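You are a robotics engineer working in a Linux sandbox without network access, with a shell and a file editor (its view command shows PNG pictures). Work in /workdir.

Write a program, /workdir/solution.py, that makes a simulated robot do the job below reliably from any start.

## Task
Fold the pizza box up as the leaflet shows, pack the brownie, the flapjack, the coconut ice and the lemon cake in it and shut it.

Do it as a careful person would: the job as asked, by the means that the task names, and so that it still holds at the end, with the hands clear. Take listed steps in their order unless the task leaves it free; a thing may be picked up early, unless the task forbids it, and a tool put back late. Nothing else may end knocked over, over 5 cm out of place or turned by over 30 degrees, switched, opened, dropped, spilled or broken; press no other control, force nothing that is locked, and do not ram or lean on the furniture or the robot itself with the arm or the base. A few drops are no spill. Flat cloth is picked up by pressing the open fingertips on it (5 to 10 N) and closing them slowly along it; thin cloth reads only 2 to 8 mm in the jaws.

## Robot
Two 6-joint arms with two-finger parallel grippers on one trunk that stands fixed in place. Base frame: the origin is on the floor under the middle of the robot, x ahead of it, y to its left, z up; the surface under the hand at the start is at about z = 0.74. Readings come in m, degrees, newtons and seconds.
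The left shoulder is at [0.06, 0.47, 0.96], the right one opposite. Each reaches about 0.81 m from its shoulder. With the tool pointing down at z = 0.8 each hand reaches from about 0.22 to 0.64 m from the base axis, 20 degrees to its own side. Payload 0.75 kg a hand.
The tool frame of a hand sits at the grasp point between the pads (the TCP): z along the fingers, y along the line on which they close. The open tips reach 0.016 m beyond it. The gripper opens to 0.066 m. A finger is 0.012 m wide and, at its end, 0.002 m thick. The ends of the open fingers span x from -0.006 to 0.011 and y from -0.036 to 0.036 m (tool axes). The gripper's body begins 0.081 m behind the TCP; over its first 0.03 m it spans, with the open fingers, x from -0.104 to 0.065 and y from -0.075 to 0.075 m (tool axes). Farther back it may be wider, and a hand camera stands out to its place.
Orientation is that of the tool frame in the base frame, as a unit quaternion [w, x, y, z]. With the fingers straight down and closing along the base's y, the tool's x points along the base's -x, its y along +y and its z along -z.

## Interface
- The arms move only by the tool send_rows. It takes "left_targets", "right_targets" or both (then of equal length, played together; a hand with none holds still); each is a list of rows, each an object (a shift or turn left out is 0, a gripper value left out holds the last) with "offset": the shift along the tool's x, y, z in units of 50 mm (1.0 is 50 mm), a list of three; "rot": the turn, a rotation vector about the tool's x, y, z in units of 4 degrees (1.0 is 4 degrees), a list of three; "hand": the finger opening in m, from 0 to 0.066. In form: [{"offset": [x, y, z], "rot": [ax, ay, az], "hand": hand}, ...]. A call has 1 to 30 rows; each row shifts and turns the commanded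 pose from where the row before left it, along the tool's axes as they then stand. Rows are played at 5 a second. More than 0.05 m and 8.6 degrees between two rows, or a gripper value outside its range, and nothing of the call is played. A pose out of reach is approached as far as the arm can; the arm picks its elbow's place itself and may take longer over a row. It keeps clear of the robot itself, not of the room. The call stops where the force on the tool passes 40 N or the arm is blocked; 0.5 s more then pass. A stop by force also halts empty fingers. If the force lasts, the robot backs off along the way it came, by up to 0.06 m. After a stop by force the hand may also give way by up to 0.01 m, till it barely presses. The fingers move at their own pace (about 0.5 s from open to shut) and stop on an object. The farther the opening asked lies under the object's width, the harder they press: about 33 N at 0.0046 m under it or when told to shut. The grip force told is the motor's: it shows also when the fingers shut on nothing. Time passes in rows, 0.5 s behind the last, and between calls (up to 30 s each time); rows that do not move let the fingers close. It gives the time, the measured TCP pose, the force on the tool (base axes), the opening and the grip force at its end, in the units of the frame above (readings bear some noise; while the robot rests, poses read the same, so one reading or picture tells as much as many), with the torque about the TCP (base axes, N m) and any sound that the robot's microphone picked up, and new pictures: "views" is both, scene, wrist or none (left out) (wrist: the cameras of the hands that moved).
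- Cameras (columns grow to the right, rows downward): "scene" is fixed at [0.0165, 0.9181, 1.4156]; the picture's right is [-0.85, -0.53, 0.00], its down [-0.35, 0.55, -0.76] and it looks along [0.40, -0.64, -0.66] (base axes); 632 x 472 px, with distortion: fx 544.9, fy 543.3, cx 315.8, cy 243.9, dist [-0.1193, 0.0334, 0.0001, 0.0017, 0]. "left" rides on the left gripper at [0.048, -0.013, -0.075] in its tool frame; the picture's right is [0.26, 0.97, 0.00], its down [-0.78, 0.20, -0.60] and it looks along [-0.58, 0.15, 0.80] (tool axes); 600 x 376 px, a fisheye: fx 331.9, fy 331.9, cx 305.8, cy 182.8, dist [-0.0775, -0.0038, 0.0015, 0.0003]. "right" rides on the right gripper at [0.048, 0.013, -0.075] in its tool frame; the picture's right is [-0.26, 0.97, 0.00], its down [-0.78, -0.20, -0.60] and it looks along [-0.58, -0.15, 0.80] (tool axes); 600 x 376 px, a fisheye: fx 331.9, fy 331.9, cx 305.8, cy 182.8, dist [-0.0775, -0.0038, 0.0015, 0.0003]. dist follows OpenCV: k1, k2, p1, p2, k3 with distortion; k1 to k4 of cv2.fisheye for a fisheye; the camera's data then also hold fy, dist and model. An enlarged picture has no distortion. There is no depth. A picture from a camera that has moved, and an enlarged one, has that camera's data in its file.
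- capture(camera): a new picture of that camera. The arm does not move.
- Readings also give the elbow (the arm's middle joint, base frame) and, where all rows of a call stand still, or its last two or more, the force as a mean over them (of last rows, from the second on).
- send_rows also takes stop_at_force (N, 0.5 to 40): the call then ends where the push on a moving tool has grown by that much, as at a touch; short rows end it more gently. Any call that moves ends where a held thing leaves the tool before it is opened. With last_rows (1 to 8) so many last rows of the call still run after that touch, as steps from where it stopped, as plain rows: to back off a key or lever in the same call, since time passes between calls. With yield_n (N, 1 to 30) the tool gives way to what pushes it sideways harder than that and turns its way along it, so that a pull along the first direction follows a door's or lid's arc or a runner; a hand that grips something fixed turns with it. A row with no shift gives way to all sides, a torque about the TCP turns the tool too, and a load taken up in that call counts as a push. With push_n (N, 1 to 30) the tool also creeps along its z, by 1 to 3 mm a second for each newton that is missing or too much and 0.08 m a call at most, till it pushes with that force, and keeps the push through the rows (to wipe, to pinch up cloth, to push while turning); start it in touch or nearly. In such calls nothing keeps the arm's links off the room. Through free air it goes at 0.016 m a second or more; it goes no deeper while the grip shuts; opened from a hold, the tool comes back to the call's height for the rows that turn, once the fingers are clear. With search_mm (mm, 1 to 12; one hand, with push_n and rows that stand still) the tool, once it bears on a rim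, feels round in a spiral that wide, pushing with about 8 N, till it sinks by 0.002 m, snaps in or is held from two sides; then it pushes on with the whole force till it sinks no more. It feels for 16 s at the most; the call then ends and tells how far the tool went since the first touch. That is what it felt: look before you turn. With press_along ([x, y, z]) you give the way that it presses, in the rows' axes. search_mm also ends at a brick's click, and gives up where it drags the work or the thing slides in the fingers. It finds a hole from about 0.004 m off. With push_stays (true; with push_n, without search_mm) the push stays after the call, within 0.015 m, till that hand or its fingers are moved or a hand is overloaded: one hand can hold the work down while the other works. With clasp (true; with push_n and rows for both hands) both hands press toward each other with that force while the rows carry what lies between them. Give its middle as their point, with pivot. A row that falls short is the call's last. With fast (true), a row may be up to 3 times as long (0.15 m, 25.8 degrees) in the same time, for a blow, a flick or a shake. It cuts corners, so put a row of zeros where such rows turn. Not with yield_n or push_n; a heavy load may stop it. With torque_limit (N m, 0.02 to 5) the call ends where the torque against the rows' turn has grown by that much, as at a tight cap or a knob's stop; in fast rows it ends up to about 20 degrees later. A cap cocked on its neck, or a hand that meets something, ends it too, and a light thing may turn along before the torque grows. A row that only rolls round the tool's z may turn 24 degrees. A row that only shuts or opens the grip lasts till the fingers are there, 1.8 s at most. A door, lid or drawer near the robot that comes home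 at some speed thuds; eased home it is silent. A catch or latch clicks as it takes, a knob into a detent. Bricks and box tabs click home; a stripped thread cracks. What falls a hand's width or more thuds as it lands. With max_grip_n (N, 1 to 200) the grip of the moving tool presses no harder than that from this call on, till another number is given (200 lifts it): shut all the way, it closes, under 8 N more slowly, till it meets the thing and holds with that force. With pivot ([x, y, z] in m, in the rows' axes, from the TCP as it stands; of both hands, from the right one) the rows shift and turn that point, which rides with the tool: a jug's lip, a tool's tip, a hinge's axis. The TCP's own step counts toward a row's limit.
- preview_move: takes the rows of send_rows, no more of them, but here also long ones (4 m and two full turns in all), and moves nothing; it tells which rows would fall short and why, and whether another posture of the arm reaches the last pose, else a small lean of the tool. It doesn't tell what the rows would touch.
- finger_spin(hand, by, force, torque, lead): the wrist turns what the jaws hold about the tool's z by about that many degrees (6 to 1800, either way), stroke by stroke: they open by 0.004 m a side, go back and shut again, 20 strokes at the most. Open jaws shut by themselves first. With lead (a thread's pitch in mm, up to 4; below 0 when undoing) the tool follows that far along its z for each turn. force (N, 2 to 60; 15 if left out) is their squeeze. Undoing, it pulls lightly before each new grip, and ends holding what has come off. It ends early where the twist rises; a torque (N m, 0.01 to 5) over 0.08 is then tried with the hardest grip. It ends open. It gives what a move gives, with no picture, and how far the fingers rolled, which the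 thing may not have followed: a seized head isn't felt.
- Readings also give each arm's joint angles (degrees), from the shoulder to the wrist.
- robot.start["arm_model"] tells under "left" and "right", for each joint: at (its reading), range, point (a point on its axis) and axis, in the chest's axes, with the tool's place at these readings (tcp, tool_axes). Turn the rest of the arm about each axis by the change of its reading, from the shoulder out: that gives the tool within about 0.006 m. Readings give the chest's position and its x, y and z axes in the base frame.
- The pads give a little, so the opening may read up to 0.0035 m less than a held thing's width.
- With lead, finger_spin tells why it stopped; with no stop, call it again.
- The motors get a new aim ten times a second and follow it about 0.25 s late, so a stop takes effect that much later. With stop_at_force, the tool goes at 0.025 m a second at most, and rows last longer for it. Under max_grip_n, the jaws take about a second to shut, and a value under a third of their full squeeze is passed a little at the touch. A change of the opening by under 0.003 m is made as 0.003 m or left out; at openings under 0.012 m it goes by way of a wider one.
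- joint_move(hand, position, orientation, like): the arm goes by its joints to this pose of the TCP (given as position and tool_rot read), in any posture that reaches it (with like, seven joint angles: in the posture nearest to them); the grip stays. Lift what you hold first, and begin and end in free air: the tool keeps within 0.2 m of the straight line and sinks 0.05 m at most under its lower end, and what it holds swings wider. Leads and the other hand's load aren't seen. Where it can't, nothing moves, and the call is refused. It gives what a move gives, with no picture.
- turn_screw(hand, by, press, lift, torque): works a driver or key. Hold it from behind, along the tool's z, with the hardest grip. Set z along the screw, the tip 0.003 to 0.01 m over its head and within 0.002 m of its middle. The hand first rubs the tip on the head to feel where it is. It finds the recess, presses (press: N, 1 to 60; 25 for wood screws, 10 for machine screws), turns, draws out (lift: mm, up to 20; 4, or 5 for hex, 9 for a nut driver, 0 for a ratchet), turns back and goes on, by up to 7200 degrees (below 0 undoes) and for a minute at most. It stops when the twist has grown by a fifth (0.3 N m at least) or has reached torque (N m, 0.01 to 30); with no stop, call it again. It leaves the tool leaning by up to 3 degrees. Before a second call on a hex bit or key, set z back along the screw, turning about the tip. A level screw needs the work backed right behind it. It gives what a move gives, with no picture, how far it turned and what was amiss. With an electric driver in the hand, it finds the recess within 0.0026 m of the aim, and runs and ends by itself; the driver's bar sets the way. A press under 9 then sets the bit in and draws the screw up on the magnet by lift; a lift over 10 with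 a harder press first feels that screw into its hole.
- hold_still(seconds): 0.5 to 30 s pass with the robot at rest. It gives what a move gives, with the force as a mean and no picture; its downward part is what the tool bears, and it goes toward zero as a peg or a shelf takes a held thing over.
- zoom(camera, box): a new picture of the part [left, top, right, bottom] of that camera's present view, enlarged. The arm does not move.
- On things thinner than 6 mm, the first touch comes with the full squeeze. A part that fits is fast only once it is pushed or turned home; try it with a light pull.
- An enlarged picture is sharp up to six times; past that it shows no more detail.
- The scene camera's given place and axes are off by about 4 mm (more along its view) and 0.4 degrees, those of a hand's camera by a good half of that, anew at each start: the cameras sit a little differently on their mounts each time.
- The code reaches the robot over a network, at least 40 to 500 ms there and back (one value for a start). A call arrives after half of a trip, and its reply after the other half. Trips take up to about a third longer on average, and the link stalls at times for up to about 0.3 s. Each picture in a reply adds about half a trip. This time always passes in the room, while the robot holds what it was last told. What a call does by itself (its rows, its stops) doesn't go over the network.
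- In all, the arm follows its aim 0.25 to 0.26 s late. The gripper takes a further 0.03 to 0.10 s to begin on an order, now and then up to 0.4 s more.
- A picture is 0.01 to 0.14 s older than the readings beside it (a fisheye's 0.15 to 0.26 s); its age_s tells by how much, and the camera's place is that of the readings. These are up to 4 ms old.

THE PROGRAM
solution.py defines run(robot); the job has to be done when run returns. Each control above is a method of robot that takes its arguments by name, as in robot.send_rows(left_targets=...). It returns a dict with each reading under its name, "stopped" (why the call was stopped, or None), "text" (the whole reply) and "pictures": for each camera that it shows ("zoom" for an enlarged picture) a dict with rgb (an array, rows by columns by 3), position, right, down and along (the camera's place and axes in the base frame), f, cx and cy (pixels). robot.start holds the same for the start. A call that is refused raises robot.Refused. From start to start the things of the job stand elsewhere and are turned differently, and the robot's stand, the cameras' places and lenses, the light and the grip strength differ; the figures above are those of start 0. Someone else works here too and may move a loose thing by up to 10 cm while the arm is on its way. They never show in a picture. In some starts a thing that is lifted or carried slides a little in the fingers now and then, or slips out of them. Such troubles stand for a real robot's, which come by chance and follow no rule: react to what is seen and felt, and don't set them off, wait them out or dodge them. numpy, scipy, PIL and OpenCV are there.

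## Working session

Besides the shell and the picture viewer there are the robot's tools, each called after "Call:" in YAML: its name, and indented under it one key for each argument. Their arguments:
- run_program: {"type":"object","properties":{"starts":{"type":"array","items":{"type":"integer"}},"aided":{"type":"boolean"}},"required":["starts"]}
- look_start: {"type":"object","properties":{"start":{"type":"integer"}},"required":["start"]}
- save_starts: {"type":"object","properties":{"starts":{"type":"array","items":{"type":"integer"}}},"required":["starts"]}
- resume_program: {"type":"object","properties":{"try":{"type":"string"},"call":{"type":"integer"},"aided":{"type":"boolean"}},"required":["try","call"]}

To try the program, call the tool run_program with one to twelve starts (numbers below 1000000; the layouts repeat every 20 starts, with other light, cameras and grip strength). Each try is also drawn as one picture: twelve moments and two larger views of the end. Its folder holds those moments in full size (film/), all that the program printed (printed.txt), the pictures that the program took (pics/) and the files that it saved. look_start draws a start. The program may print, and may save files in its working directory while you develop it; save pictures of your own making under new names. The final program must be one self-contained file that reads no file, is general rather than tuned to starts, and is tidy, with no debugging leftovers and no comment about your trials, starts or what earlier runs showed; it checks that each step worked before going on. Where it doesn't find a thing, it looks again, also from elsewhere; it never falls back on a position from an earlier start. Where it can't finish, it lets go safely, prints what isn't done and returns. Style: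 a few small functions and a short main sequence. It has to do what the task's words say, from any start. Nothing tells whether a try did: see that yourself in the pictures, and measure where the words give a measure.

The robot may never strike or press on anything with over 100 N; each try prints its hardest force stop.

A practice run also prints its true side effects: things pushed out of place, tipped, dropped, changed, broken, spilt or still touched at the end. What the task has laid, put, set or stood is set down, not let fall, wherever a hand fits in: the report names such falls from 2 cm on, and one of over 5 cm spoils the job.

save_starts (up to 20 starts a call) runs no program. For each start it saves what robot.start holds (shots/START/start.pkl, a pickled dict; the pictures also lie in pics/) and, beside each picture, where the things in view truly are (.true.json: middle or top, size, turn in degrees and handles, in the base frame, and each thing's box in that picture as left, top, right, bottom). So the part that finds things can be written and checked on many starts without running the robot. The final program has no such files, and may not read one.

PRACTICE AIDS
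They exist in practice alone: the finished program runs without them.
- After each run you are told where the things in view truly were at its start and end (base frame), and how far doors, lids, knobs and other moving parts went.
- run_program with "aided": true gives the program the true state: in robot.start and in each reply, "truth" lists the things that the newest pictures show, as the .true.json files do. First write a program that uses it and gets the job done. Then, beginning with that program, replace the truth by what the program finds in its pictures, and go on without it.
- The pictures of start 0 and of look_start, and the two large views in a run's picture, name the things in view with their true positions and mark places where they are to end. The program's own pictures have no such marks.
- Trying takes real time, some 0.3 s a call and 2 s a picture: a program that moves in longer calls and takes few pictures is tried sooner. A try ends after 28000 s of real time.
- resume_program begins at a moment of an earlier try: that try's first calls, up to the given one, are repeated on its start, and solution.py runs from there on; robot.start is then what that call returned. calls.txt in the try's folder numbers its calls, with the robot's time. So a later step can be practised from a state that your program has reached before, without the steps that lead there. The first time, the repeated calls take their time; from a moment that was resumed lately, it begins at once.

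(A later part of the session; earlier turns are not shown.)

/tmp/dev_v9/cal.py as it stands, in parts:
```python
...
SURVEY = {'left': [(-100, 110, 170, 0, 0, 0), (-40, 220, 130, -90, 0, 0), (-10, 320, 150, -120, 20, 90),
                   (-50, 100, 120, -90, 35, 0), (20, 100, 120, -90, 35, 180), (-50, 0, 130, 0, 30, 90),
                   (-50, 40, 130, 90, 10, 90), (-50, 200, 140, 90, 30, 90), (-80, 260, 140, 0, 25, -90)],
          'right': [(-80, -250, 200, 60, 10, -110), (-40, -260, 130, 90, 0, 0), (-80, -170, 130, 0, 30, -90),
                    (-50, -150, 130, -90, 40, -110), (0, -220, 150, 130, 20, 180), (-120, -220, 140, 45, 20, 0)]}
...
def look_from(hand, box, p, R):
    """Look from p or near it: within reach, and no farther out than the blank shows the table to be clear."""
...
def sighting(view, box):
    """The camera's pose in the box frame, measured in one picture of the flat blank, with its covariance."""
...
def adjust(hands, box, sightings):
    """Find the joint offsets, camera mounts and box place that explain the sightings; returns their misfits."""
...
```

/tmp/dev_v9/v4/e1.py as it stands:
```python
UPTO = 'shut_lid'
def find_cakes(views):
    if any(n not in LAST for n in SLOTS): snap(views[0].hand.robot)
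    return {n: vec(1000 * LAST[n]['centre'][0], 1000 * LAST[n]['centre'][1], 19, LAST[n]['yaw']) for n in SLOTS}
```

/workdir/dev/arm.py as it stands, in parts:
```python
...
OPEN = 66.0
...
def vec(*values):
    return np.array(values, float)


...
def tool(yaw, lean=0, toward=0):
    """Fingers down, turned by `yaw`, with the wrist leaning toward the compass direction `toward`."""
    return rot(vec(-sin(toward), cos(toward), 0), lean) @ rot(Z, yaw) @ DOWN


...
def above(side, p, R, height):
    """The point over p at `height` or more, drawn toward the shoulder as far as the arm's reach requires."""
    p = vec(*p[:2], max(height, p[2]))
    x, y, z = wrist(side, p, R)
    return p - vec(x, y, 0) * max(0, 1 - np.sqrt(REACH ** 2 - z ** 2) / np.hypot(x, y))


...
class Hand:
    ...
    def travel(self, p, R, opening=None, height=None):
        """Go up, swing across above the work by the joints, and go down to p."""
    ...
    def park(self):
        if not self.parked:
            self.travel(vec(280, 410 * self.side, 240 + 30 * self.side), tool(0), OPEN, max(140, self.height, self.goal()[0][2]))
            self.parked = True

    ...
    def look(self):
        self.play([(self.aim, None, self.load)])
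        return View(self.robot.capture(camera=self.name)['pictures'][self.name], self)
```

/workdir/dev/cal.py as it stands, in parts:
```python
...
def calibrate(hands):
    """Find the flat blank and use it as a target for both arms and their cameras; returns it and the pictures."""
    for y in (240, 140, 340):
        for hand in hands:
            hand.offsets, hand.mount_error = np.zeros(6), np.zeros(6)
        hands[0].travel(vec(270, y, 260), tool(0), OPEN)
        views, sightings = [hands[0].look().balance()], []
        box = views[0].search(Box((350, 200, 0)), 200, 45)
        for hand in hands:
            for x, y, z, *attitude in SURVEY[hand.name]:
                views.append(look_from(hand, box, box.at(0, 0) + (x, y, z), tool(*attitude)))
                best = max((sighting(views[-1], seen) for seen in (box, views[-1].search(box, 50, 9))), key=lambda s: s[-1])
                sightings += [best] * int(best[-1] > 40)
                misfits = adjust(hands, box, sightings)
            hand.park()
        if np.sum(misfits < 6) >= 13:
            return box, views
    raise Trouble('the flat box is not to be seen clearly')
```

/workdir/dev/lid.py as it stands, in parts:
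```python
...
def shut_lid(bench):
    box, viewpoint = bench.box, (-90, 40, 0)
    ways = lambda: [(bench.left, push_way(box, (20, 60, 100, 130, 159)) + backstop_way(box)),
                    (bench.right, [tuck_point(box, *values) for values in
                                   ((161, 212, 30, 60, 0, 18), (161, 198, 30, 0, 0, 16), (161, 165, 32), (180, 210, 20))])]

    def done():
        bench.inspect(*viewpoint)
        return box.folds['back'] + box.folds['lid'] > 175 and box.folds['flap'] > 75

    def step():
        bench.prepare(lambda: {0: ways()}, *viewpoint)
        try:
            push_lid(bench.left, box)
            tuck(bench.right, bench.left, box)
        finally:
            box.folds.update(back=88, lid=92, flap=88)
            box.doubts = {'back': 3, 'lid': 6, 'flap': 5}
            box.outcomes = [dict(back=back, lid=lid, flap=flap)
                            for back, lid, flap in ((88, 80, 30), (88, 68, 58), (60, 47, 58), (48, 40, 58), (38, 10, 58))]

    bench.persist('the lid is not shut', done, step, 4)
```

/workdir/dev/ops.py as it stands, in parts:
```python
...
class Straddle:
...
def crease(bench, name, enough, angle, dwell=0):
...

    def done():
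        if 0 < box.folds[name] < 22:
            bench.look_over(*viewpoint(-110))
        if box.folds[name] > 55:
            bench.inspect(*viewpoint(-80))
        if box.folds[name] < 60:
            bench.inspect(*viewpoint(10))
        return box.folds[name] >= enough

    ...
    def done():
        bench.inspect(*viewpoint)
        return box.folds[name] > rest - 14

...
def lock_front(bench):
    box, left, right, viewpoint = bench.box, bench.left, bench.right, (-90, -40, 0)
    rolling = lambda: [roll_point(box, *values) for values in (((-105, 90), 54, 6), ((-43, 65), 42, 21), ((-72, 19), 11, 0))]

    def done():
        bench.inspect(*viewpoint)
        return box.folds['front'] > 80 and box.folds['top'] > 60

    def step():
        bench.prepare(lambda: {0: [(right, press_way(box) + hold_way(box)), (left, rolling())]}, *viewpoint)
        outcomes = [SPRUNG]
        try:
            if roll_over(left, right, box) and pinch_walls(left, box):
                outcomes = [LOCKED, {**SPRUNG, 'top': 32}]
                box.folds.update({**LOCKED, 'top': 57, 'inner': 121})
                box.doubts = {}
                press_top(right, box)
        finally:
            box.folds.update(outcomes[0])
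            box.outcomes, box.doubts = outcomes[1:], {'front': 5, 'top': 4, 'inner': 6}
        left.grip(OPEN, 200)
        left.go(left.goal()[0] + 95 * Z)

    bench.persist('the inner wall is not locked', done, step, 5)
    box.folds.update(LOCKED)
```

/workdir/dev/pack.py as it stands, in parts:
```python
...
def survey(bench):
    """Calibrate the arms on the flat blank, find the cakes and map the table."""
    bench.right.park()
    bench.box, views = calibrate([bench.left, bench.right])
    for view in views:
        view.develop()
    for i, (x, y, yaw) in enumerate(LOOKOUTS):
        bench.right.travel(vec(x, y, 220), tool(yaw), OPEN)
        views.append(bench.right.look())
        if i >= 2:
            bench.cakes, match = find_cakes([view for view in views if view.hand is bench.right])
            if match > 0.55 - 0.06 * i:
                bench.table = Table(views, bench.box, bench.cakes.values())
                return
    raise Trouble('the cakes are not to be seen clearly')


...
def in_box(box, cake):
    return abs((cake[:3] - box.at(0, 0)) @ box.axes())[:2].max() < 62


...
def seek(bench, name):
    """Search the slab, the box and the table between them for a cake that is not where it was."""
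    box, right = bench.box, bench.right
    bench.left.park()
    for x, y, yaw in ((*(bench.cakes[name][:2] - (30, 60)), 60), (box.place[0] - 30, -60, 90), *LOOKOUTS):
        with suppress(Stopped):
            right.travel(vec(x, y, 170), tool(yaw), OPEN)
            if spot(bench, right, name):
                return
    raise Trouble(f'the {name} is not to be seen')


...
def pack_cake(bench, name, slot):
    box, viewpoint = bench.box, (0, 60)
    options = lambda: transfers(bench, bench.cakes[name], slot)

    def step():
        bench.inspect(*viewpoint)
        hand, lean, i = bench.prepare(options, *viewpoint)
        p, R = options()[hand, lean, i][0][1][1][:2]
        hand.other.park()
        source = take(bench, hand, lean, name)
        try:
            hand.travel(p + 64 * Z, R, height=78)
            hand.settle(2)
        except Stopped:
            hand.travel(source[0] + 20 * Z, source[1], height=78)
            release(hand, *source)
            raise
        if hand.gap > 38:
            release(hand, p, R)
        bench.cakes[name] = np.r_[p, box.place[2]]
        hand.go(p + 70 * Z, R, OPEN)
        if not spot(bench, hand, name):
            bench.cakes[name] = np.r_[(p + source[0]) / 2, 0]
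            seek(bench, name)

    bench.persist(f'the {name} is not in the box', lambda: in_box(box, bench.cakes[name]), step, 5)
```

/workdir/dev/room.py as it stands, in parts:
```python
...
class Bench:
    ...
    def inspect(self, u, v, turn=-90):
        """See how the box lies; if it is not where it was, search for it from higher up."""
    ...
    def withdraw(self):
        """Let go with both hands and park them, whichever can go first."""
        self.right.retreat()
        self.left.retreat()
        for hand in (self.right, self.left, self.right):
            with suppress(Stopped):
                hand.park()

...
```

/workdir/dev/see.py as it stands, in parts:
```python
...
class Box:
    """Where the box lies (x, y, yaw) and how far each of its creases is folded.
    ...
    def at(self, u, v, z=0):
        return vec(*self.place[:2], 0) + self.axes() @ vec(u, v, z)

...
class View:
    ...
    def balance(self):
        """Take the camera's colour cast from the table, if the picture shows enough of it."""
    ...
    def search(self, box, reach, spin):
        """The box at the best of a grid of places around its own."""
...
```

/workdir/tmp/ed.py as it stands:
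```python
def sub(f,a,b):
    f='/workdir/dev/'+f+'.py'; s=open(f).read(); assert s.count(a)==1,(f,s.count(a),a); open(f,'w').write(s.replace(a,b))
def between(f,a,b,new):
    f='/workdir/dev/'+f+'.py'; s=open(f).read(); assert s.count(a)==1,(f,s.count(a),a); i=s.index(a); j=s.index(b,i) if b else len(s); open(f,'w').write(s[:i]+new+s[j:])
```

```bash
cd /workdir/tmp; cat v2.py; cat v1.py; for n in 100 101 106 108 111 114; do echo "#$n"; sed -n '/--- shut_lid/,$p' ../runs/069_start$n/log.txt | grep "seen\|UNSEEN" | sed 's/F=.*B=/B=/; s/NS=.*//' | cut -c1-100; done
```

```text
exec(open('/workdir/tmp/lib.py').read())
def show(tag):
    run,n,c=tag.split(':'); v,t,s=loadview(f'/workdir/runs/{run}_start{n}/view{int(c):04d}.pkl'); b=made(Box,{'outcomes':[],**s['box']})
    fits=[]; old=View.agreement
    def ag(box): r=old(v,box); fits.append((box,r)); return r
    v.agreement=ag; ok=v.follow(b,*((0,0) if s['name']=='right' else ())); seen,n=fits[-1]
    im=np.clip(v.rgb,0,255)[...,::-1].astype('u1').copy()
    _,p,away=seen.outline(v.eye); i,o=(v.sample(v.kind,v.project(p+k*away),0) for k in (-3,3))
    for (x,y),a,b_ in zip(v.project(p),i,o):
        col=(0,255,0) if a>0 and b_<0 else (0,0,255) if a<0 else (255,0,255) if b_>0 else (255,255,255)
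        cv2.circle(im,(int(round(x)),int(round(y))),1 if col[1] else 2,col,-1)
    cv2.putText(im,f'{tag} {ok} {ints(n)}',(5,370),0,.6,(0,255,255),2); return im
tags=sys.argv[1:]
if not tags or tags[0].isdigit():
    R=[r for r in pickle.load(open('/workdir/tmp/v1.pkl','rb')) if not r['ok']]
    tags=[r['tag'] for r in R[int(tags[0])::max(1,len(R)//12)]][:12]
sheet([show(t) for t in tags],4,size=(450,282))
"""v1.py RUNS [filter]: offline follow over all saved views that were followed"""
exec(open('/workdir/tmp/lib.py').read())
from multiprocessing import Pool
def jobs(runs):
    for run in runs:
        for d in sorted(glob.glob(f'/workdir/runs/{run}_start*')):
            stage=''; gauge=np.zeros(3)
            for l in open(d+'/log.txt'):
                if l.startswith('--- '): stage=l[4:].strip()
                if 'cal place' in l: gauge=np.array(l.split('[')[1].strip(']\n').split(),float)
                m=re.match(r'\s+(seen|UNSEEN) (\d+)',l)
                if m: yield d,int(m[2]),stage,m[1]=='seen',gauge
def one(job):
    d,c,stage,was,gauge=job
    v,t,s=loadview(f'{d}/view{c:04d}.pkl'); b=made(Box,{'outcomes':[],**s['box']}); b0=Box(b.place,b.folds)
    fits=[]; old=View.agreement
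    def ag(self,box): r=old(self,box); fits.append((box,r)); return r
    v.agreement=lambda box: ag(v,box)
    ok=v.follow(b,*((0,0) if s['name']=='right' else ()))
    seen,n=fits[-1]
    e=seen.place-t.place-gauge
    fe={SH[k]:round(seen.folds[k]-t.folds[k]) for k in NAMES if abs(seen.folds[k]-t.folds[k])>8 and (k in s['box']['doubts'] or abs(seen.folds[k]-b0.folds[k])>3)}
    return dict(tag=d.split('/')[-1].replace('_start',':')+f':{c}',stage=stage,was=was,ok=ok,n=n,e=e,fe=fe,hand=s['name'],prior=b0.place-t.place-gauge)
if __name__=='__main__':
    J=list(jobs(sys.argv[1].split(',')))
    if sys.argv[2:]: J=[j for j in J if eval(sys.argv[2],dict(stage=j[2],was=j[3],i=j[1]))]
    with Pool(2) as p: R=p.map(one,J,8)
    pickle.dump(R,open('/workdir/tmp/v1.pkl','wb'))
    for r in R: r['good']=norm(r['e'][:2])<7 and abs(r['e'][2])<2.5
    for st in dict.fromkeys(r['stage'] for r in R):
        S=[r for r in R if r['stage']==st]
        print(st,len(S),'ok',sum(r['ok'] for r in S),'rejected good',sum(not r['ok'] and r['good'] for r in S),'accepted bad',sum(r['ok'] and not r['good'] for r in S),'rms',np.sqrt(np.mean([r['e']**2 for r in S if r['ok']],0)))
#100
  seen 956 [304,48,1] e0,2,1 n278,3 B=36 lid=-1 fl=52(+6) 
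  seen 963 [304,48,1] e5,1,2 n55,2 B=91 lid=67 fl=51(+5) 
  seen 988 [307,44,2] e0,1,0 n161,0 B=88 lid=94(-6) fl=86(-23) 
  seen 995 [307,44,2] e4,7,1 n50,0 B=88(-21) lid=94(-45) fl=86(-22) 
  seen 1023 [307,43,2] e0,7,0 n141,0 B=88(+5) lid=94 fl=86 
#101
  seen 1028 [288,38,-7] e3,-2,-1 n224,0 B=38 lid=3 fl=53 
  seen 1035 [288,38,-7] e9,-2,-1 n61,0 B=91 lid=69 fl=52 
  seen 1061 [287,35,-7] e4,-2,-2 n121,0 B=88 lid=94(-8) fl=86(-23) 
  seen 1068 [287,35,-7] e3,1,-1 n85,12 B=88 lid=94(-24) fl=86(-29) 
  seen 1093 [287,35,-7] e5,1,-2 n122,0 B=88 lid=94(-11) fl=86(-24) 
  seen 1100 [287,35,-7] e4,2,-2 n89,1 B=88 lid=94(-9) fl=86(-15) 
  seen 1125 [287,35,-7] e6,1,-2 n123,0 B=88(+4) lid=94(-11) fl=85(-24) 
  seen 1132 [287,35,-7] e3,-1,-2 n80,13 B=88 lid=94(-20) fl=85(-24) 
  seen 1159 [287,35,-7] e5,-1,-2 n115,0 B=88 lid=94(-9) fl=85(-24) 
#106
  seen 966 [280,33,1] e0,-1,-1 n199,0 B=38 fl=51 
  seen 973 [280,28,1] e1,-2,0 n59,0 B=91 lid=67 fl=50 
  seen 999 [280,24,2] e1,1,-1 n136,0 B=88 lid=94(-7) fl=86(-25) 
  seen 1006 [280,24,2] e0,6,-1 n77,2 B=88(+4) lid=94 fl=86(-23) 
  seen 1034 [280,25,2] e1,4,-1 n115,0 B=88(+5) lid=94 fl=85 
#108
  seen 953 [336,25,0] e4,-2,1 n294,0 B=39 fl=48 
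  seen 960 [336,26,0] e5,-5,0 n78,0 B=91 lid=67 fl=47 
  seen 984 [338,17,0] e3,-2,0 n182,0 B=88 lid=94(+4) fl=84(-52) 
  seen 991 [338,17,0] e7,8,0 n79,13 B=88(-25) lid=94(-33) fl=84(-51) 
  seen 1017 [338,18,0] e3,5,1 n155,0 B=88(+8) lid=94(-15) fl=84(-23) 
  seen 1024 [338,18,0] e7,7,0 n93,7 B=88(+9) lid=94(-13) fl=84(-11) 
  seen 1053 [338,18,0] e2,1,0 n154,0 B=88 lid=94(-9) fl=84(-23) 
  seen 1060 [338,18,0] e1,6,1 n87,4 B=88(+9) lid=94(-4) fl=84(-19) 
  seen 1087 [338,18,0] e3,5,1 n166,0 B=88(+8) lid=94(-14) fl=84(-24) 
#111
  seen 922 [286,32,-8] e0,1,0 n230,1 B=37 fl=52(+5) 
  seen 929 [287,33,-8] e3,-3,0 n76,0 B=91 lid=68 fl=51(+4) 
  seen 954 [286,25,-8] e0,2,0 n160,0 B=88 lid=93(-7) fl=86(-24) 
  UNSEEN 961 [286,25,-8] e0,2,0 n41,33 B=88 lid=93(-25) fl=86(-24) 
  seen 988 [286,24,-9] e-1,3,1 n160,0 B=88 lid=93(-7) fl=86(-25) 
  seen 995 [286,24,-9] e-3,8,1 n102,2 B=88(+6) lid=93(-12) fl=86(-14) 
  seen 1021 [286,24,-9] e0,7,1 n149,0 B=88(+6) lid=94 fl=86 
#114
  seen 978 [308,74,-8] e1,0,0 n238,3 B=38 fl=52(+5) 
  seen 985 [308,74,-8] e10,-4,0 n77,1 B=91 lid=66(+4) fl=52(+6) 
  seen 1011 [308,64,-9] e0,1,1 n158,0 B=88 lid=94(-8) fl=84(-22) 
  seen 1018 [308,64,-9] e3,1,1 n115,0 B=88 lid=94 fl=84(-17) 
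  seen 1044 [308,64,-9] e2,4,1 n152,0 B=88(+5) lid=94(-10) fl=84(-22) 
  seen 1051 [308,64,-9] e0,2,1 n87,19 B=88 lid=94(-30) fl=84(-28) 
  seen 1078 [308,64,-9] e2,4,1 n154,0 B=88(+5) lid=94(-11) fl=84(-23) 
  seen 1085 [308,64,-9] e5,2,1 n84,15 B=88(+4) lid=94(-45) fl=84(-26) 
  seen 1111 [308,64,-9] e2,5,1 n161,0 B=88(+6) lid=94(-12) fl=84(-23) 
```

```bash
cd /workdir/tmp; python3 v2.py 069:100:988 069:101:1061 069:108:984 069:114:1011 069:111:954 069:106:999 069:100:1023 069:108:1017
```

```text
(no output)
```

View /workdir/tmp/a.png

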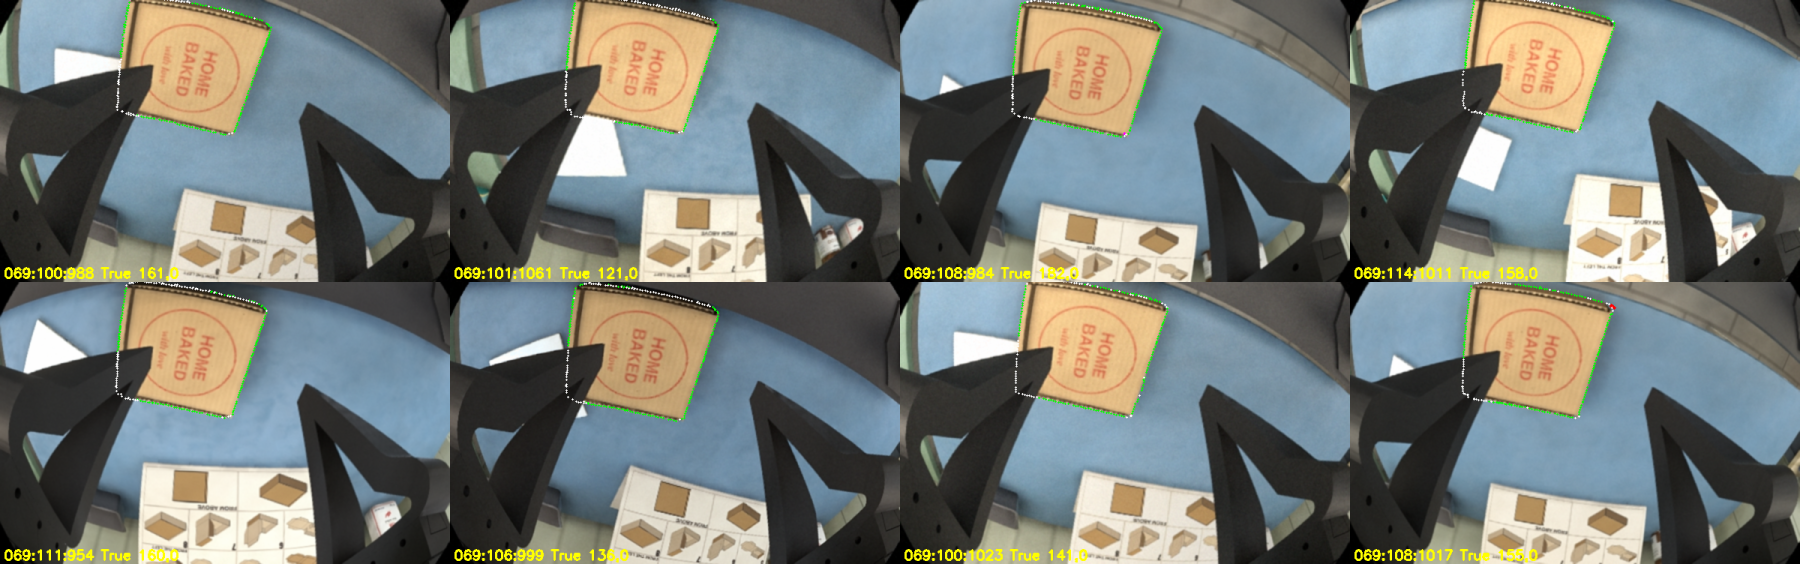

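```bash
cd /workdir/tmp; cat > e.py <<'E'
from ed import *
sub('lid',"box, viewpoint = bench.box, (-90, 40, 0)","box, viewpoint = bench.box, (0, 120)")
sub('lid',"return box.folds['back'] + box.folds['lid'] > 175 and box.folds['flap'] > 75","return box.folds['back'] + box.folds['lid'] > 177")
sub('lid',"""            box.folds.update(back=88, lid=92, flap=88)
            box.doubts = {'back': 3, 'lid': 6, 'flap': 5}""","""            box.folds.update(back=88, lid=93, flap=86)
            box.doubts = {'back': 2, 'lid': 5}""")
between('cal',"        views, sightings = [hands[0]","            hand.park()","""        views, sightings, misfits = [hands[0].look().balance()], [], vec()
        box = views[0].search(Box((350, 200, 0)), 200, 45)
        for hand in hands:
            for x, y, z, *attitude in SURVEY[hand.name]:
                with suppress(Stopped):
                    views.append(look_from(hand, box, box.at(0, 0) + (x, y, z), tool(*attitude)))
                    best = max((sighting(views[-1], seen) for seen in (box, views[-1].search(box, 50, 9))), key=lambda s: s[-1])
                    sightings += [best] * int(best[-1] > 40)
                    misfits = adjust(hands, box, sightings)
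""")
sub('pack',"""        bench.right.travel(vec(x, y, 220), tool(yaw), OPEN)
""","""        with suppress(Stopped):
            bench.right.travel(vec(x, y, 220), tool(yaw), OPEN)
""")
sub('pack',"""    def step():
        bench.inspect(*viewpoint)
        hand, lean""","""    def done():
        bench.inspect(*viewpoint)
        return in_box(box, bench.cakes[name])

    def step():
        hand, lean""")
sub('pack',"lambda: in_box(box, bench.cakes[name]), step, 5)","done, step, 5)")
E
python3 e.py; cd ..; cat dev/e1.py
./mk.sh dbg e1
```

```text
UPTO = 'shut_lid'; FAIL_TUCK = ()
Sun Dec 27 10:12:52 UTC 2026
```

Call:
run_program:
  starts: [122,103,125,127,130,132,133,135,136,137,118,139]
  aided: true

```text
start 122: the program ran to its end; ended at 1667 s after 1060 calls; force stops 0; side effects: none; picture: runs/070_start122/film.png
truly, at the start (base frame, m): pizza box middle [0.401, 0.159, 0.742], turned -8.0 degrees; brownie middle [0.351, -0.092, 0.759], turned 58.0 degrees; pizza box inside top [0.401, 0.161, 0.743], turned -8.0 degrees; flapjack middle [0.306, -0.165, 0.759], turned 60.0 degrees; coconut ice middle [0.436, -0.144, 0.759], turned 62.0 degrees; lemon cake middle [0.391, -0.218, 0.759], turned 59.0 degrees; square cake slab middle [0.371, -0.155, 0.744], turned 58.0 degrees; pizza box left front ear middle [0.274, 0.058, 0.742], turned to 0.0 degrees (shut 90.0, open 0.0); pizza box left side middle [0.29, 0.174, 0.742], turned to -0.0 degrees (shut 90.0, open 0.0); pizza box front wall middle [0.386, 0.043, 0.742], turned to -0.0 degrees (shut 90.0, open 0.0); pizza box wall top middle [0.382, 0.014, 0.742], turned to -0.0 degrees (shut 90.0, open 0.0); pizza box inner wall middle [0.378, -0.014, 0.742], turned to 0.0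 degrees (shut 90.0, open 0.0); pizza box left back ear middle [0.306, 0.29, 0.742], turned to 0.0 degrees (shut 90.0, open 0.0); pizza box back wall middle [0.417, 0.276, 0.742], turned to 0.0 degrees (shut 90.0, open 0.0); pizza box right front ear middle [0.497, 0.028, 0.742], turned to 0.0 degrees (shut 90.0, open 0.0); pizza box right side middle [0.512, 0.144, 0.742], turned to 0.0 degrees (shut 90.0, open 0.0)
truly, at the end (base frame, m): pizza box middle [0.311, 0.076, 0.741], turned 0.0 degrees; square cake slab middle [0.371, -0.155, 0.744], turned 58.0 degrees; feeding bottle middle [0.44, -0.68, 0.793], turned -90.0 degrees; pizza box back wall middle [0.311, 0.168, 0.767], turned to 87.7 degrees (shut 90.0, open 0.0); pizza box lid middle [0.311, 0.083, 0.789], turned to 94.5 degrees (shut 90.0, open 0.0); pizza box left lid wing middle [0.229, 0.08, 0.769], turned to 90.1 degrees (shut 90.0, open 0.0); feeding bottle middle [0.44, -0.77, 0.793], turned -110.0 degrees; pizza box wall top middle [0.312, -0.013, 0.793], turned to 75.6 degrees (shut 90.0, open 0.0); pizza box left side middle [0.225, 0.075, 0.767], turned to 89.6 degrees (shut 90.0, open 0.0); pizza box front wall middle [0.312, -0.016, 0.767], turned to 89.7 degrees (shut 90.0, open 0.0); pizza box inner wall middle [0.312, -0.009, 0.769], turned to 104.0 degrees (shut 90.0, open 0.0); pizza box right side middle [0.398, 0.077, 0.767], turned to 89.6 degrees (shut 90.0, open 0.0)
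truly, parts that move: pizza box left front ear turns from 90 (shut) to 0 (open) degrees: 0 at the start, -10.2 to 141.8 on the way, 89.6 at the end; pizza box left side turns from 90 (shut) to 0 (open) degrees: -0 at the start, -0 to 139.4 on the way, 89.6 at the end; pizza box front wall turns from 90 (shut) to 0 (open) degrees: -0 at the start, -1.9 to 95.4 on the way, 89.7 at the end; pizza box wall top turns from 90 (shut) to 0 (open) degrees: -0 at the start, -0.2 to 79.8 on the way, 75.6 at the end; pizza box inner wall turns from 90 (shut) to 0 (open) degrees: 0 at the start, 0 to 146.9 on the way, 104 at the end; pizza box left back ear turns from 90 (shut) to 0 (open) degrees: 0 at the start, -10.2 to 163.2 on the way, 89.9 at the end; pizza box back wall turns from 90 (shut) to 0 (open) degrees: 0 at the start, -0.6 to 90.7 on the way, 87.7 at the end; pizza box right front ear turns from 90 (shut) to 0 (open) degrees: 0 at the start, -1.9 to 140.7 on the way, 89.6 at the end

start 103: the program ran to its end; ended at 1779 s after 1033 calls; force stops 1, the hardest at 44 N; side effects: none; picture: runs/070_start103/film.png
truly, at the start (base frame, m): pizza box middle [0.483, 0.297, 0.741], turned 21.0 degrees; brownie middle [0.426, -0.059, 0.759], turned 72.0 degrees; pizza box inside top [0.482, 0.298, 0.743], turned 21.0 degrees; flapjack middle [0.399, -0.14, 0.759], turned 73.0 degrees; coconut ice middle [0.521, -0.089, 0.759], turned 76.0 degrees; lemon cake middle [0.495, -0.171, 0.759], turned 72.0 degrees; square cake slab middle [0.46, -0.115, 0.744], turned 72.0 degrees; pizza box left front ear middle [0.419, 0.147, 0.741], turned to -0.0 degrees (shut 90.0, open 0.0); pizza box left side middle [0.378, 0.257, 0.741], turned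 to 0.0 degrees (shut 90.0, open 0.0); pizza box left back ear middle [0.337, 0.367, 0.741], turned to 0.0 degrees (shut 90.0, open 0.0); pizza box front wall middle [0.524, 0.187, 0.741], turned to -0.0 degrees (shut 90.0, open 0.0); pizza box wall top middle [0.534, 0.16, 0.741], turned to -0.0 degrees (shut 90.0, open 0.0); pizza box inner wall middle [0.544, 0.133, 0.741], turned to 0.0 degrees (shut 90.0, open 0.0); pizza box back wall middle [0.442, 0.407, 0.741], turned to -0.0 degrees (shut 90.0, open 0.0)
truly, at the end (base frame, m): pizza box middle [0.346, 0.081, 0.741], turned 7.0 degrees; pizza box back wall middle [0.335, 0.173, 0.767], turned to 88.0 degrees (shut 90.0, open 0.0); feeding bottle middle [0.54, -0.58, 0.793], turned -90.0 degrees; pizza box lid middle [0.345, 0.087, 0.791], turned to 93.1 degrees (shut 90.0, open 0.0); square cake slab middle [0.46, -0.115, 0.744], turned 72.0 degrees; feeding bottle middle [0.54, -0.67, 0.793], turned -110.0 degrees; pizza box left lid wing middle [0.263, 0.075, 0.771], turned to 88.9 degrees (shut 90.0, open 0.0); pizza box left side middle [0.26, 0.071, 0.767], turned to 89.5 degrees (shut 90.0, open 0.0); pizza box right side middle [0.432, 0.091, 0.767], turned to 89.4 degrees (shut 90.0, open 0.0); pizza box wall top middle [0.356, -0.007, 0.793], turned to 76.0 degrees (shut 90.0, open 0.0)
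truly, parts that move: pizza box left front ear turns from 90 (shut) to 0 (open) degrees: -0 at the start, -17 to 142.9 on the way, 89.6 at the end; pizza box left side turns from 90 (shut) to 0 (open) degrees: 0 at the start, 0 to 142.7 on the way, 89.5 at the end; pizza box left back ear turns from 90 (shut) to 0 (open) degrees: 0 at the start, -17 to 163.6 on the way, 93 at the end; pizza box front wall turns from 90 (shut) to 0 (open) degrees: -0 at the start, -1.6 to 93.4 on the way, 89.6 at the end; pizza box wall top turns from 90 (shut) to 0 (open) degrees: -0 at the start, -0.3 to 79.6 on the way, 76 at the end; pizza box inner wall turns from 90 (shut) to 0 (open) degrees: 0 at the start, -0.3 to 146.7 on the way, 102.9 at the end; pizza box back wall turns from 90 (shut) to 0 (open) degrees: -0 at the start, -1.6 to 90.7 on the way, 88 at the end; pizza box left lid wing turns from 90 (shut) to 0 (open) degrees: 0 at the start, 0 to 158.2 on the way, 88.9 at the end

start 125: the program ran to its end; ended at 1570 s after 952 calls; force stops 0; side effects: none; picture: runs/070_start125/film.png
truly, at the start (base frame, m): pizza box middle [0.361, 0.29, 0.741], turned -7.0 degrees; brownie middle [0.432, -0.156, 0.759], turned -169.0 degrees; pizza box inside top [0.362, 0.291, 0.743], turned -7.0 degrees; flapjack middle [0.516, -0.14, 0.759], turned -168.0 degrees; coconut ice middle [0.412, -0.058, 0.759], turned -165.0 degrees; lemon cake middle [0.497, -0.041, 0.759], turned -169.0 degrees; pizza box front wall middle [0.348, 0.173, 0.741], turned to -0.0 degrees (shut 90.0, open 0.0); pizza box wall top middle [0.344, 0.145, 0.741], turned to -0.0 degrees (shut 90.0, open 0.0); pizza box inner wall middle [0.341, 0.116, 0.741], turned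 to 0.0 degrees (shut 90.0, open 0.0); pizza box right front ear middle [0.459, 0.16, 0.741], turned to -0.0 degrees (shut 90.0, open 0.0); pizza box left front ear middle [0.236, 0.186, 0.741], turned to -0.0 degrees (shut 90.0, open 0.0); pizza box right side middle [0.473, 0.276, 0.741], turned to 0.0 degrees (shut 90.0, open 0.0); square cake slab middle [0.464, -0.099, 0.744], turned -169.0 degrees; pizza box left side middle [0.25, 0.303, 0.741], turned to 0.0 degrees (shut 90.0, open 0.0); pizza box back wall middle [0.375, 0.406, 0.741], turned to -0.0 degrees (shut 90.0, open 0.0); pizza box right back ear middle [0.486, 0.392, 0.741], turned to 0.0 degrees (shut 90.0, open 0.0)
truly, at the end (base frame, m): pizza box middle [0.316, 0.079, 0.741], turned 16.0 degrees; brownie middle [0.432, -0.156, 0.759], turned -169.0 degrees; pizza box inside top [0.316, 0.081, 0.743], turned 16.0 degrees; flapjack middle [0.516, -0.14, 0.759], turned -168.0 degrees; coconut ice middle [0.339, 0.12, 0.754], turned 16.0 degrees; lemon cake middle [0.497, -0.041, 0.759], turned -169.0 degrees; pizza box lid flap middle [0.242, 0.332, 0.906], turned to 51.1 degrees (shut 90.0, open 0.0); pizza box right lid wing middle [0.343, 0.283, 0.846], turned to 86.6 degrees (shut 90.0, open 0.0); pizza box lid middle [0.26, 0.269, 0.829], turned to 2.2 degrees (shut 90.0, open 0.0); pizza box left lid wing middle [0.182, 0.235, 0.846], turned to 84.3 degrees (shut 90.0, open 0.0); feeding bottle middle [0.49, -0.58, 0.793], turned -90.0 degrees; pizza box back wall middle [0.285, 0.186, 0.757], turned to 38.0 degrees (shut 90.0, open 0.0); pizza box right back ear middle [0.349, 0.177, 0.768], turned to 96.9 degrees (shut 90.0, open 0.0); pizza box left back ear middle [0.236, 0.144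, 0.768], turned to 96.6 degrees (shut 90.0, open 0.0); feeding bottle middle [0.49, -0.67, 0.793], turned -110.0 degrees; pizza box right side middle [0.4, 0.104, 0.767], turned to 88.8 degrees (shut 90.0, open 0.0)
truly, parts that move: pizza box front wall turns from 90 (shut) to 0 (open) degrees: -0 at the start, -0.7 to 91.8 on the way, 89.6 at the end; pizza box wall top turns from 90 (shut) to 0 (open) degrees: -0 at the start, -0.2 to 81 on the way, 78.6 at the end; pizza box inner wall turns from 90 (shut) to 0 (open) degrees: 0 at the start, -0.2 to 145.8 on the way, 100.4 at the end; pizza box right front ear turns from 90 (shut) to 0 (open) degrees: -0 at the start, -3.4 to 140.7 on the way, 89.6 at the end; pizza box left front ear turns from 90 (shut) to 0 (open) degrees: -0 at the start, -3.2 to 140.8 on the way, 89.6 at the end; pizza box right side turns from 90 (shut) to 0 (open) degrees: 0 at the start, 0 to 136 on the way, 88.8 at the end; pizza box left side turns from 90 (shut) to 0 (open) degrees: 0 at the start, 0 to 135.5 on the way, 88.6 at the end; pizza box back wall turns from 90 (shut) to 0 (open) degrees: -0 at the start, -1.5 to 38.8 on the way, 38 at the end

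start 127: the program ran to its end; ended at 1958 s after 1213 calls; force stops 2, the hardest at 42 N; side effects: none; picture: runs/070_start127/film.png
truly, at the start (base frame, m): pizza box middle [0.322, 0.216, 0.741], turned 16.0 degrees; brownie middle [0.452, -0.176, 0.759], turned 170.0 degrees; pizza box inside top [0.321, 0.218, 0.743], turned 16.0 degrees; flapjack middle [0.537, -0.19, 0.759], turned 172.0 degrees; coconut ice middle [0.468, -0.078, 0.759], turned 174.0 degrees; lemon cake middle [0.553, -0.092, 0.759], turned 171.0 degrees; pizza box front wall middle [0.354, 0.104, 0.741], turned to -0.0 degrees (shut 90.0, open 0.0); pizza box wall top middle [0.362, 0.076, 0.741], turned to -0.0 degrees (shut 90.0, open 0.0); pizza box right front ear middle [0.462, 0.135, 0.741], turned to -0.0 degrees (shut 90.0, open 0.0); pizza box inner wall middle [0.37, 0.049, 0.741], turned to 0.0 degrees (shut 90.0, open 0.0); pizza box right side middle [0.429, 0.248, 0.741], turned to 0.0 degrees (shut 90.0, open 0.0); pizza box left front ear middle [0.247, 0.072, 0.741], turned to -0.0 degrees (shut 90.0, open 0.0); pizza box left side middle [0.214, 0.185, 0.741], turned to 0.0 degrees (shut 90.0, open 0.0); leaflet middle [0.601, 0.313, 0.873], turned -93.0 degrees; pizza box back wall middle [0.289, 0.329, 0.741], turned to -0.0 degrees (shut 90.0, open 0.0); pizza box right back ear middle [0.397, 0.36, 0.741], turned to 0.0 degrees (shut 90.0, open 0.0)
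truly, at the end (base frame, m): pizza box middle [0.294, 0.068, 0.741], turned -8.0 degrees; pizza box back wall middle [0.307, 0.16, 0.767], turned to 88.1 degrees (shut 90.0, open 0.0); feeding bottle middle [0.44, -0.68, 0.793], turned -90.0 degrees; leaflet middle [0.603, 0.314, 0.873], turned -92.0 degrees; pizza box lid middle [0.295, 0.075, 0.791], turned to 93.1 degrees (shut 90.0, open 0.0); square cake slab middle [0.503, -0.134, 0.744], turned 171.0 degrees; pizza box wall top middle [0.282, -0.02, 0.793], turned to 77.3 degrees (shut 90.0, open 0.0); pizza box left lid wing middle [0.213, 0.083, 0.771], turned to 87.9 degrees (shut 90.0, open 0.0); pizza box left side middle [0.208, 0.08, 0.767], turned to 89.5 degrees (shut 90.0, open 0.0); pizza box front wall middle [0.282, -0.023, 0.767], turned to 89.6 degrees (shut 90.0, open 0.0); pizza box inner wall middle [0.283, -0.016, 0.769], turned to 101.7 degrees (shut 90.0, open 0.0); feeding bottle middle [0.44, -0.77, 0.793], turned -110.0 degrees; pizza box right lid wing middle [0.377, 0.06, 0.771], turned to 87.9 degrees (shut 90.0, open 0.0)
truly, parts that move: pizza box front wall turns from 90 (shut) to 0 (open) degrees: -0 at the start, -2.2 to 96.3 on the way, 89.6 at the end; pizza box wall top turns from 90 (shut) to 0 (open) degrees: -0 at the start, -0.2 to 80.6 on the way, 77.3 at the end; pizza box right front ear turns from 90 (shut) to 0 (open) degrees: -0 at the start, -5.8 to 141.9 on the way, 89.6 at the end; pizza box inner wall turns from 90 (shut) to 0 (open) degrees: 0 at the start, -0.3 to 146.3 on the way, 101.7 at the end; pizza box right side turns from 90 (shut) to 0 (open) degrees: 0 at the start, 0 to 137.4 on the way, 89.5 at the end; pizza box left front ear turns from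 90 (shut) to 0 (open) degrees: -0 at the start, -4.1 to 142 on the way, 89.6 at the end; pizza box left side turns from 90 (shut) to 0 (open) degrees: 0 at the start, 0 to 136.8 on the way, 89.5 at the end; pizza box back wall turns from 90 (shut) to 0 (open) degrees: -0 at the start, -1.1 to 90.7 on the way, 88.1 at the end

start 130: the program ran to its end; ended at 1736 s after 1145 calls; force stops 1, the hardest at 41 N; side effects: none; picture: runs/070_start130/film.png
truly, at the start (base frame, m): pizza box middle [0.377, 0.116, 0.741], turned 21.0 degrees; brownie middle [0.372, -0.147, 0.759], turned 108.0 degrees; pizza box inside top [0.377, 0.118, 0.743], turned 21.0 degrees; flapjack middle [0.4, -0.229, 0.759], turned 110.0 degrees; coconut ice middle [0.467, -0.115, 0.759], turned 112.0 degrees; lemon cake middle [0.494, -0.197, 0.759], turned 109.0 degrees; pizza box left side middle [0.273, 0.076, 0.741], turned to 0.0 degrees (shut 90.0, open 0.0); pizza box left front ear middle [0.315, -0.034, 0.741], turned to -0.0 degrees (shut 90.0, open 0.0); pizza box left back ear middle [0.23, 0.185, 0.741], turned to 0.0 degrees (shut 90.0, open 0.0); square cake slab middle [0.433, -0.172, 0.744], turned 108.0 degrees; pizza box front wall middle [0.42, 0.007, 0.741], turned to -0.0 degrees (shut 90.0, open 0.0); pizza box back wall middle [0.335, 0.226, 0.741], turned to -0.0 degrees (shut 90.0, open 0.0); pizza box wall top middle [0.43, -0.02, 0.741], turned to -0.0 degrees (shut 90.0, open 0.0); pizza box inner wall middle [0.44, -0.046, 0.741], turned to 0.0 degrees (shut 90.0, open 0.0); pizza box right side middle [0.482, 0.157, 0.741], turned to 0.0 degrees (shut 90.0, open 0.0); pizza box left lid wing middle [0.198, 0.296, 0.741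], turned to 0.0 degrees (shut 90.0, open 0.0)
truly, at the end (base frame, m): pizza box middle [0.31, 0.057, 0.741], turned -9.0 degrees; square cake slab middle [0.433, -0.172, 0.744], turned 108.0 degrees; feeding bottle middle [0.44, -0.68, 0.793], turned -90.0 degrees; pizza box back wall middle [0.324, 0.148, 0.767], turned to 87.7 degrees (shut 90.0, open 0.0); pizza box wall top middle [0.297, -0.031, 0.793], turned to 75.7 degrees (shut 90.0, open 0.0); pizza box lid middle [0.311, 0.064, 0.79], turned to 94.2 degrees (shut 90.0, open 0.0); pizza box front wall middle [0.296, -0.034, 0.767], turned to 89.7 degrees (shut 90.0, open 0.0); pizza box left lid wing middle [0.23, 0.074, 0.77], turned to 89.5 degrees (shut 90.0, open 0.0); pizza box inner wall middle [0.297, -0.027, 0.769], turned to 103.7 degrees (shut 90.0, open 0.0); pizza box left side middle [0.224, 0.07, 0.767], turned to 89.5 degrees (shut 90.0, open 0.0); feeding bottle middle [0.44, -0.77, 0.793], turned -110.0 degrees
truly, parts that move: pizza box left side turns from 90 (shut) to 0 (open) degrees: 0 at the start, 0 to 139.1 on the way, 89.5 at the end; pizza box left front ear turns from 90 (shut) to 0 (open) degrees: -0 at the start, -9.4 to 142.6 on the way, 89.6 at the end; pizza box left back ear turns from 90 (shut) to 0 (open) degrees: 0 at the start, -9.4 to 162.9 on the way, 89.8 at the end; pizza box front wall turns from 90 (shut) to 0 (open) degrees: -0 at the start, -1.3 to 94 on the way, 89.7 at the end; pizza box back wall turns from 90 (shut) to 0 (open) degrees: -0 at the start, -0.8 to 90.7 on the way, 87.7 at the end; pizza box wall top turns from 90 (shut) to 0 (open) degrees: -0 at the start, -0.3 to 79.8 on the way, 75.7 at the end; pizza box inner wall turns from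 90 (shut) to 0 (open) degrees: 0 at the start, -0.1 to 151.4 on the way, 103.7 at the end; pizza box right side turns from 90 (shut) to 0 (open) degrees: 0 at the start, 0 to 135.9 on the way, 89.5 at the end

start 132: the program ran to its end; ended at 1714 s after 1111 calls; force stops 0; side effects: none; picture: runs/070_start132/film.png
truly, at the start (base frame, m): pizza box middle [0.294, 0.282, 0.741], turned 30.0 degrees; brownie middle [0.269, -0.095, 0.759], turned 129.0 degrees; pizza box inside top [0.293, 0.284, 0.743], turned 30.0 degrees; flapjack middle [0.324, -0.161, 0.759], turned 131.0 degrees; coconut ice middle [0.346, -0.031, 0.759], turned 133.0 degrees; lemon cake middle [0.401, -0.097, 0.759], turned 130.0 degrees; square cake slab middle [0.335, -0.096, 0.744], turned 130.0 degrees; pizza box right side middle [0.391, 0.338, 0.741], turned to -0.0 degrees (shut 90.0, open 0.0); pizza box right front ear middle [0.45, 0.237, 0.741], turned to -0.0 degrees (shut 90.0, open 0.0); pizza box right back ear middle [0.332, 0.439, 0.741], turned to 0.0 degrees (shut 90.0, open 0.0); leaflet middle [0.674, 0.336, 0.873], turned -83.0 degrees; pizza box front wall middle [0.353, 0.181, 0.741], turned to -0.0 degrees (shut 90.0, open 0.0); pizza box back wall middle [0.235, 0.383, 0.741], turned to -0.0 degrees (shut 90.0, open 0.0); pizza box wall top middle [0.367, 0.156, 0.741], turned to -0.0 degrees (shut 90.0, open 0.0); pizza box left front ear middle [0.256, 0.124, 0.741], turned to -0.0 degrees (shut 90.0, open 0.0); pizza box inner wall middle [0.382, 0.131, 0.741], turned to -0.0 degrees (shut 90.0, open 0.0)
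truly, at the end (base frame, m): pizza box middle [0.319, 0.135, 0.741], turned -1.0 degrees; feeding bottle middle [0.44, -0.58, 0.793], turned -90.0 degrees; pizza box back wall middle [0.321, 0.228, 0.767], turned to 87.8 degrees (shut 90.0, open 0.0); feeding bottle middle [0.44, -0.67, 0.793], turned -110.0 degrees; pizza box lid middle [0.319, 0.142, 0.79], turned to 94.0 degrees (shut 90.0, open 0.0); pizza box left lid wing middle [0.236, 0.141, 0.77], turned to 88.0 degrees (shut 90.0, open 0.0); pizza box left side middle [0.232, 0.137, 0.767], turned to 89.5 degrees (shut 90.0, open 0.0); square cake slab middle [0.335, -0.096, 0.744], turned 130.0 degrees; pizza box right side middle [0.406, 0.134, 0.767], turned to 89.5 degrees (shut 90.0, open 0.0); feeding bottle middle [0.44, -0.76, 0.793], turned -70.0 degrees; pizza box wall top middle [0.318, 0.047, 0.793], turned to 74.8 degrees (shut 90.0, open 0.0); leaflet middle [0.674, 0.336, 0.873], turned -83.0 degrees; pizza box inner wall middle [0.318, 0.05, 0.769], turned to 104.5 degrees (shut 90.0, open 0.0)
truly, parts that move: pizza box right side turns from 90 (shut) to 0 (open) degrees: -0 at the start, -0 to 137.5 on the way, 89.5 at the end; pizza box right front ear turns from 90 (shut) to 0 (open) degrees: -0 at the start, -6 to 141.2 on the way, 89.6 at the end; pizza box right back ear turns from 90 (shut) to 0 (open) degrees: 0 at the start, -6 to 163.8 on the way, 90.6 at the end; pizza box front wall turns from 90 (shut) to 0 (open) degrees: -0 at the start, -1.3 to 90.5 on the way, 89.7 at the end; pizza box back wall turns from 90 (shut) to 0 (open) degrees: -0 at the start, -0.9 to 90.7 on the way, 87.8 at the end; pizza box wall top turns from 90 (shut) to 0 (open) degrees: -0 at the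 start, -0.2 to 79.9 on the way, 74.8 at the end; pizza box left front ear turns from 90 (shut) to 0 (open) degrees: -0 at the start, -5.1 to 141.2 on the way, 89.6 at the end; pizza box inner wall turns from 90 (shut) to 0 (open) degrees: -0 at the start, -0.2 to 154.7 on the way, 104.5 at the end

start 133: the program ran to its end; ended at 1803 s after 1076 calls; force stops 0; side effects: none; picture: runs/070_start133/film.png
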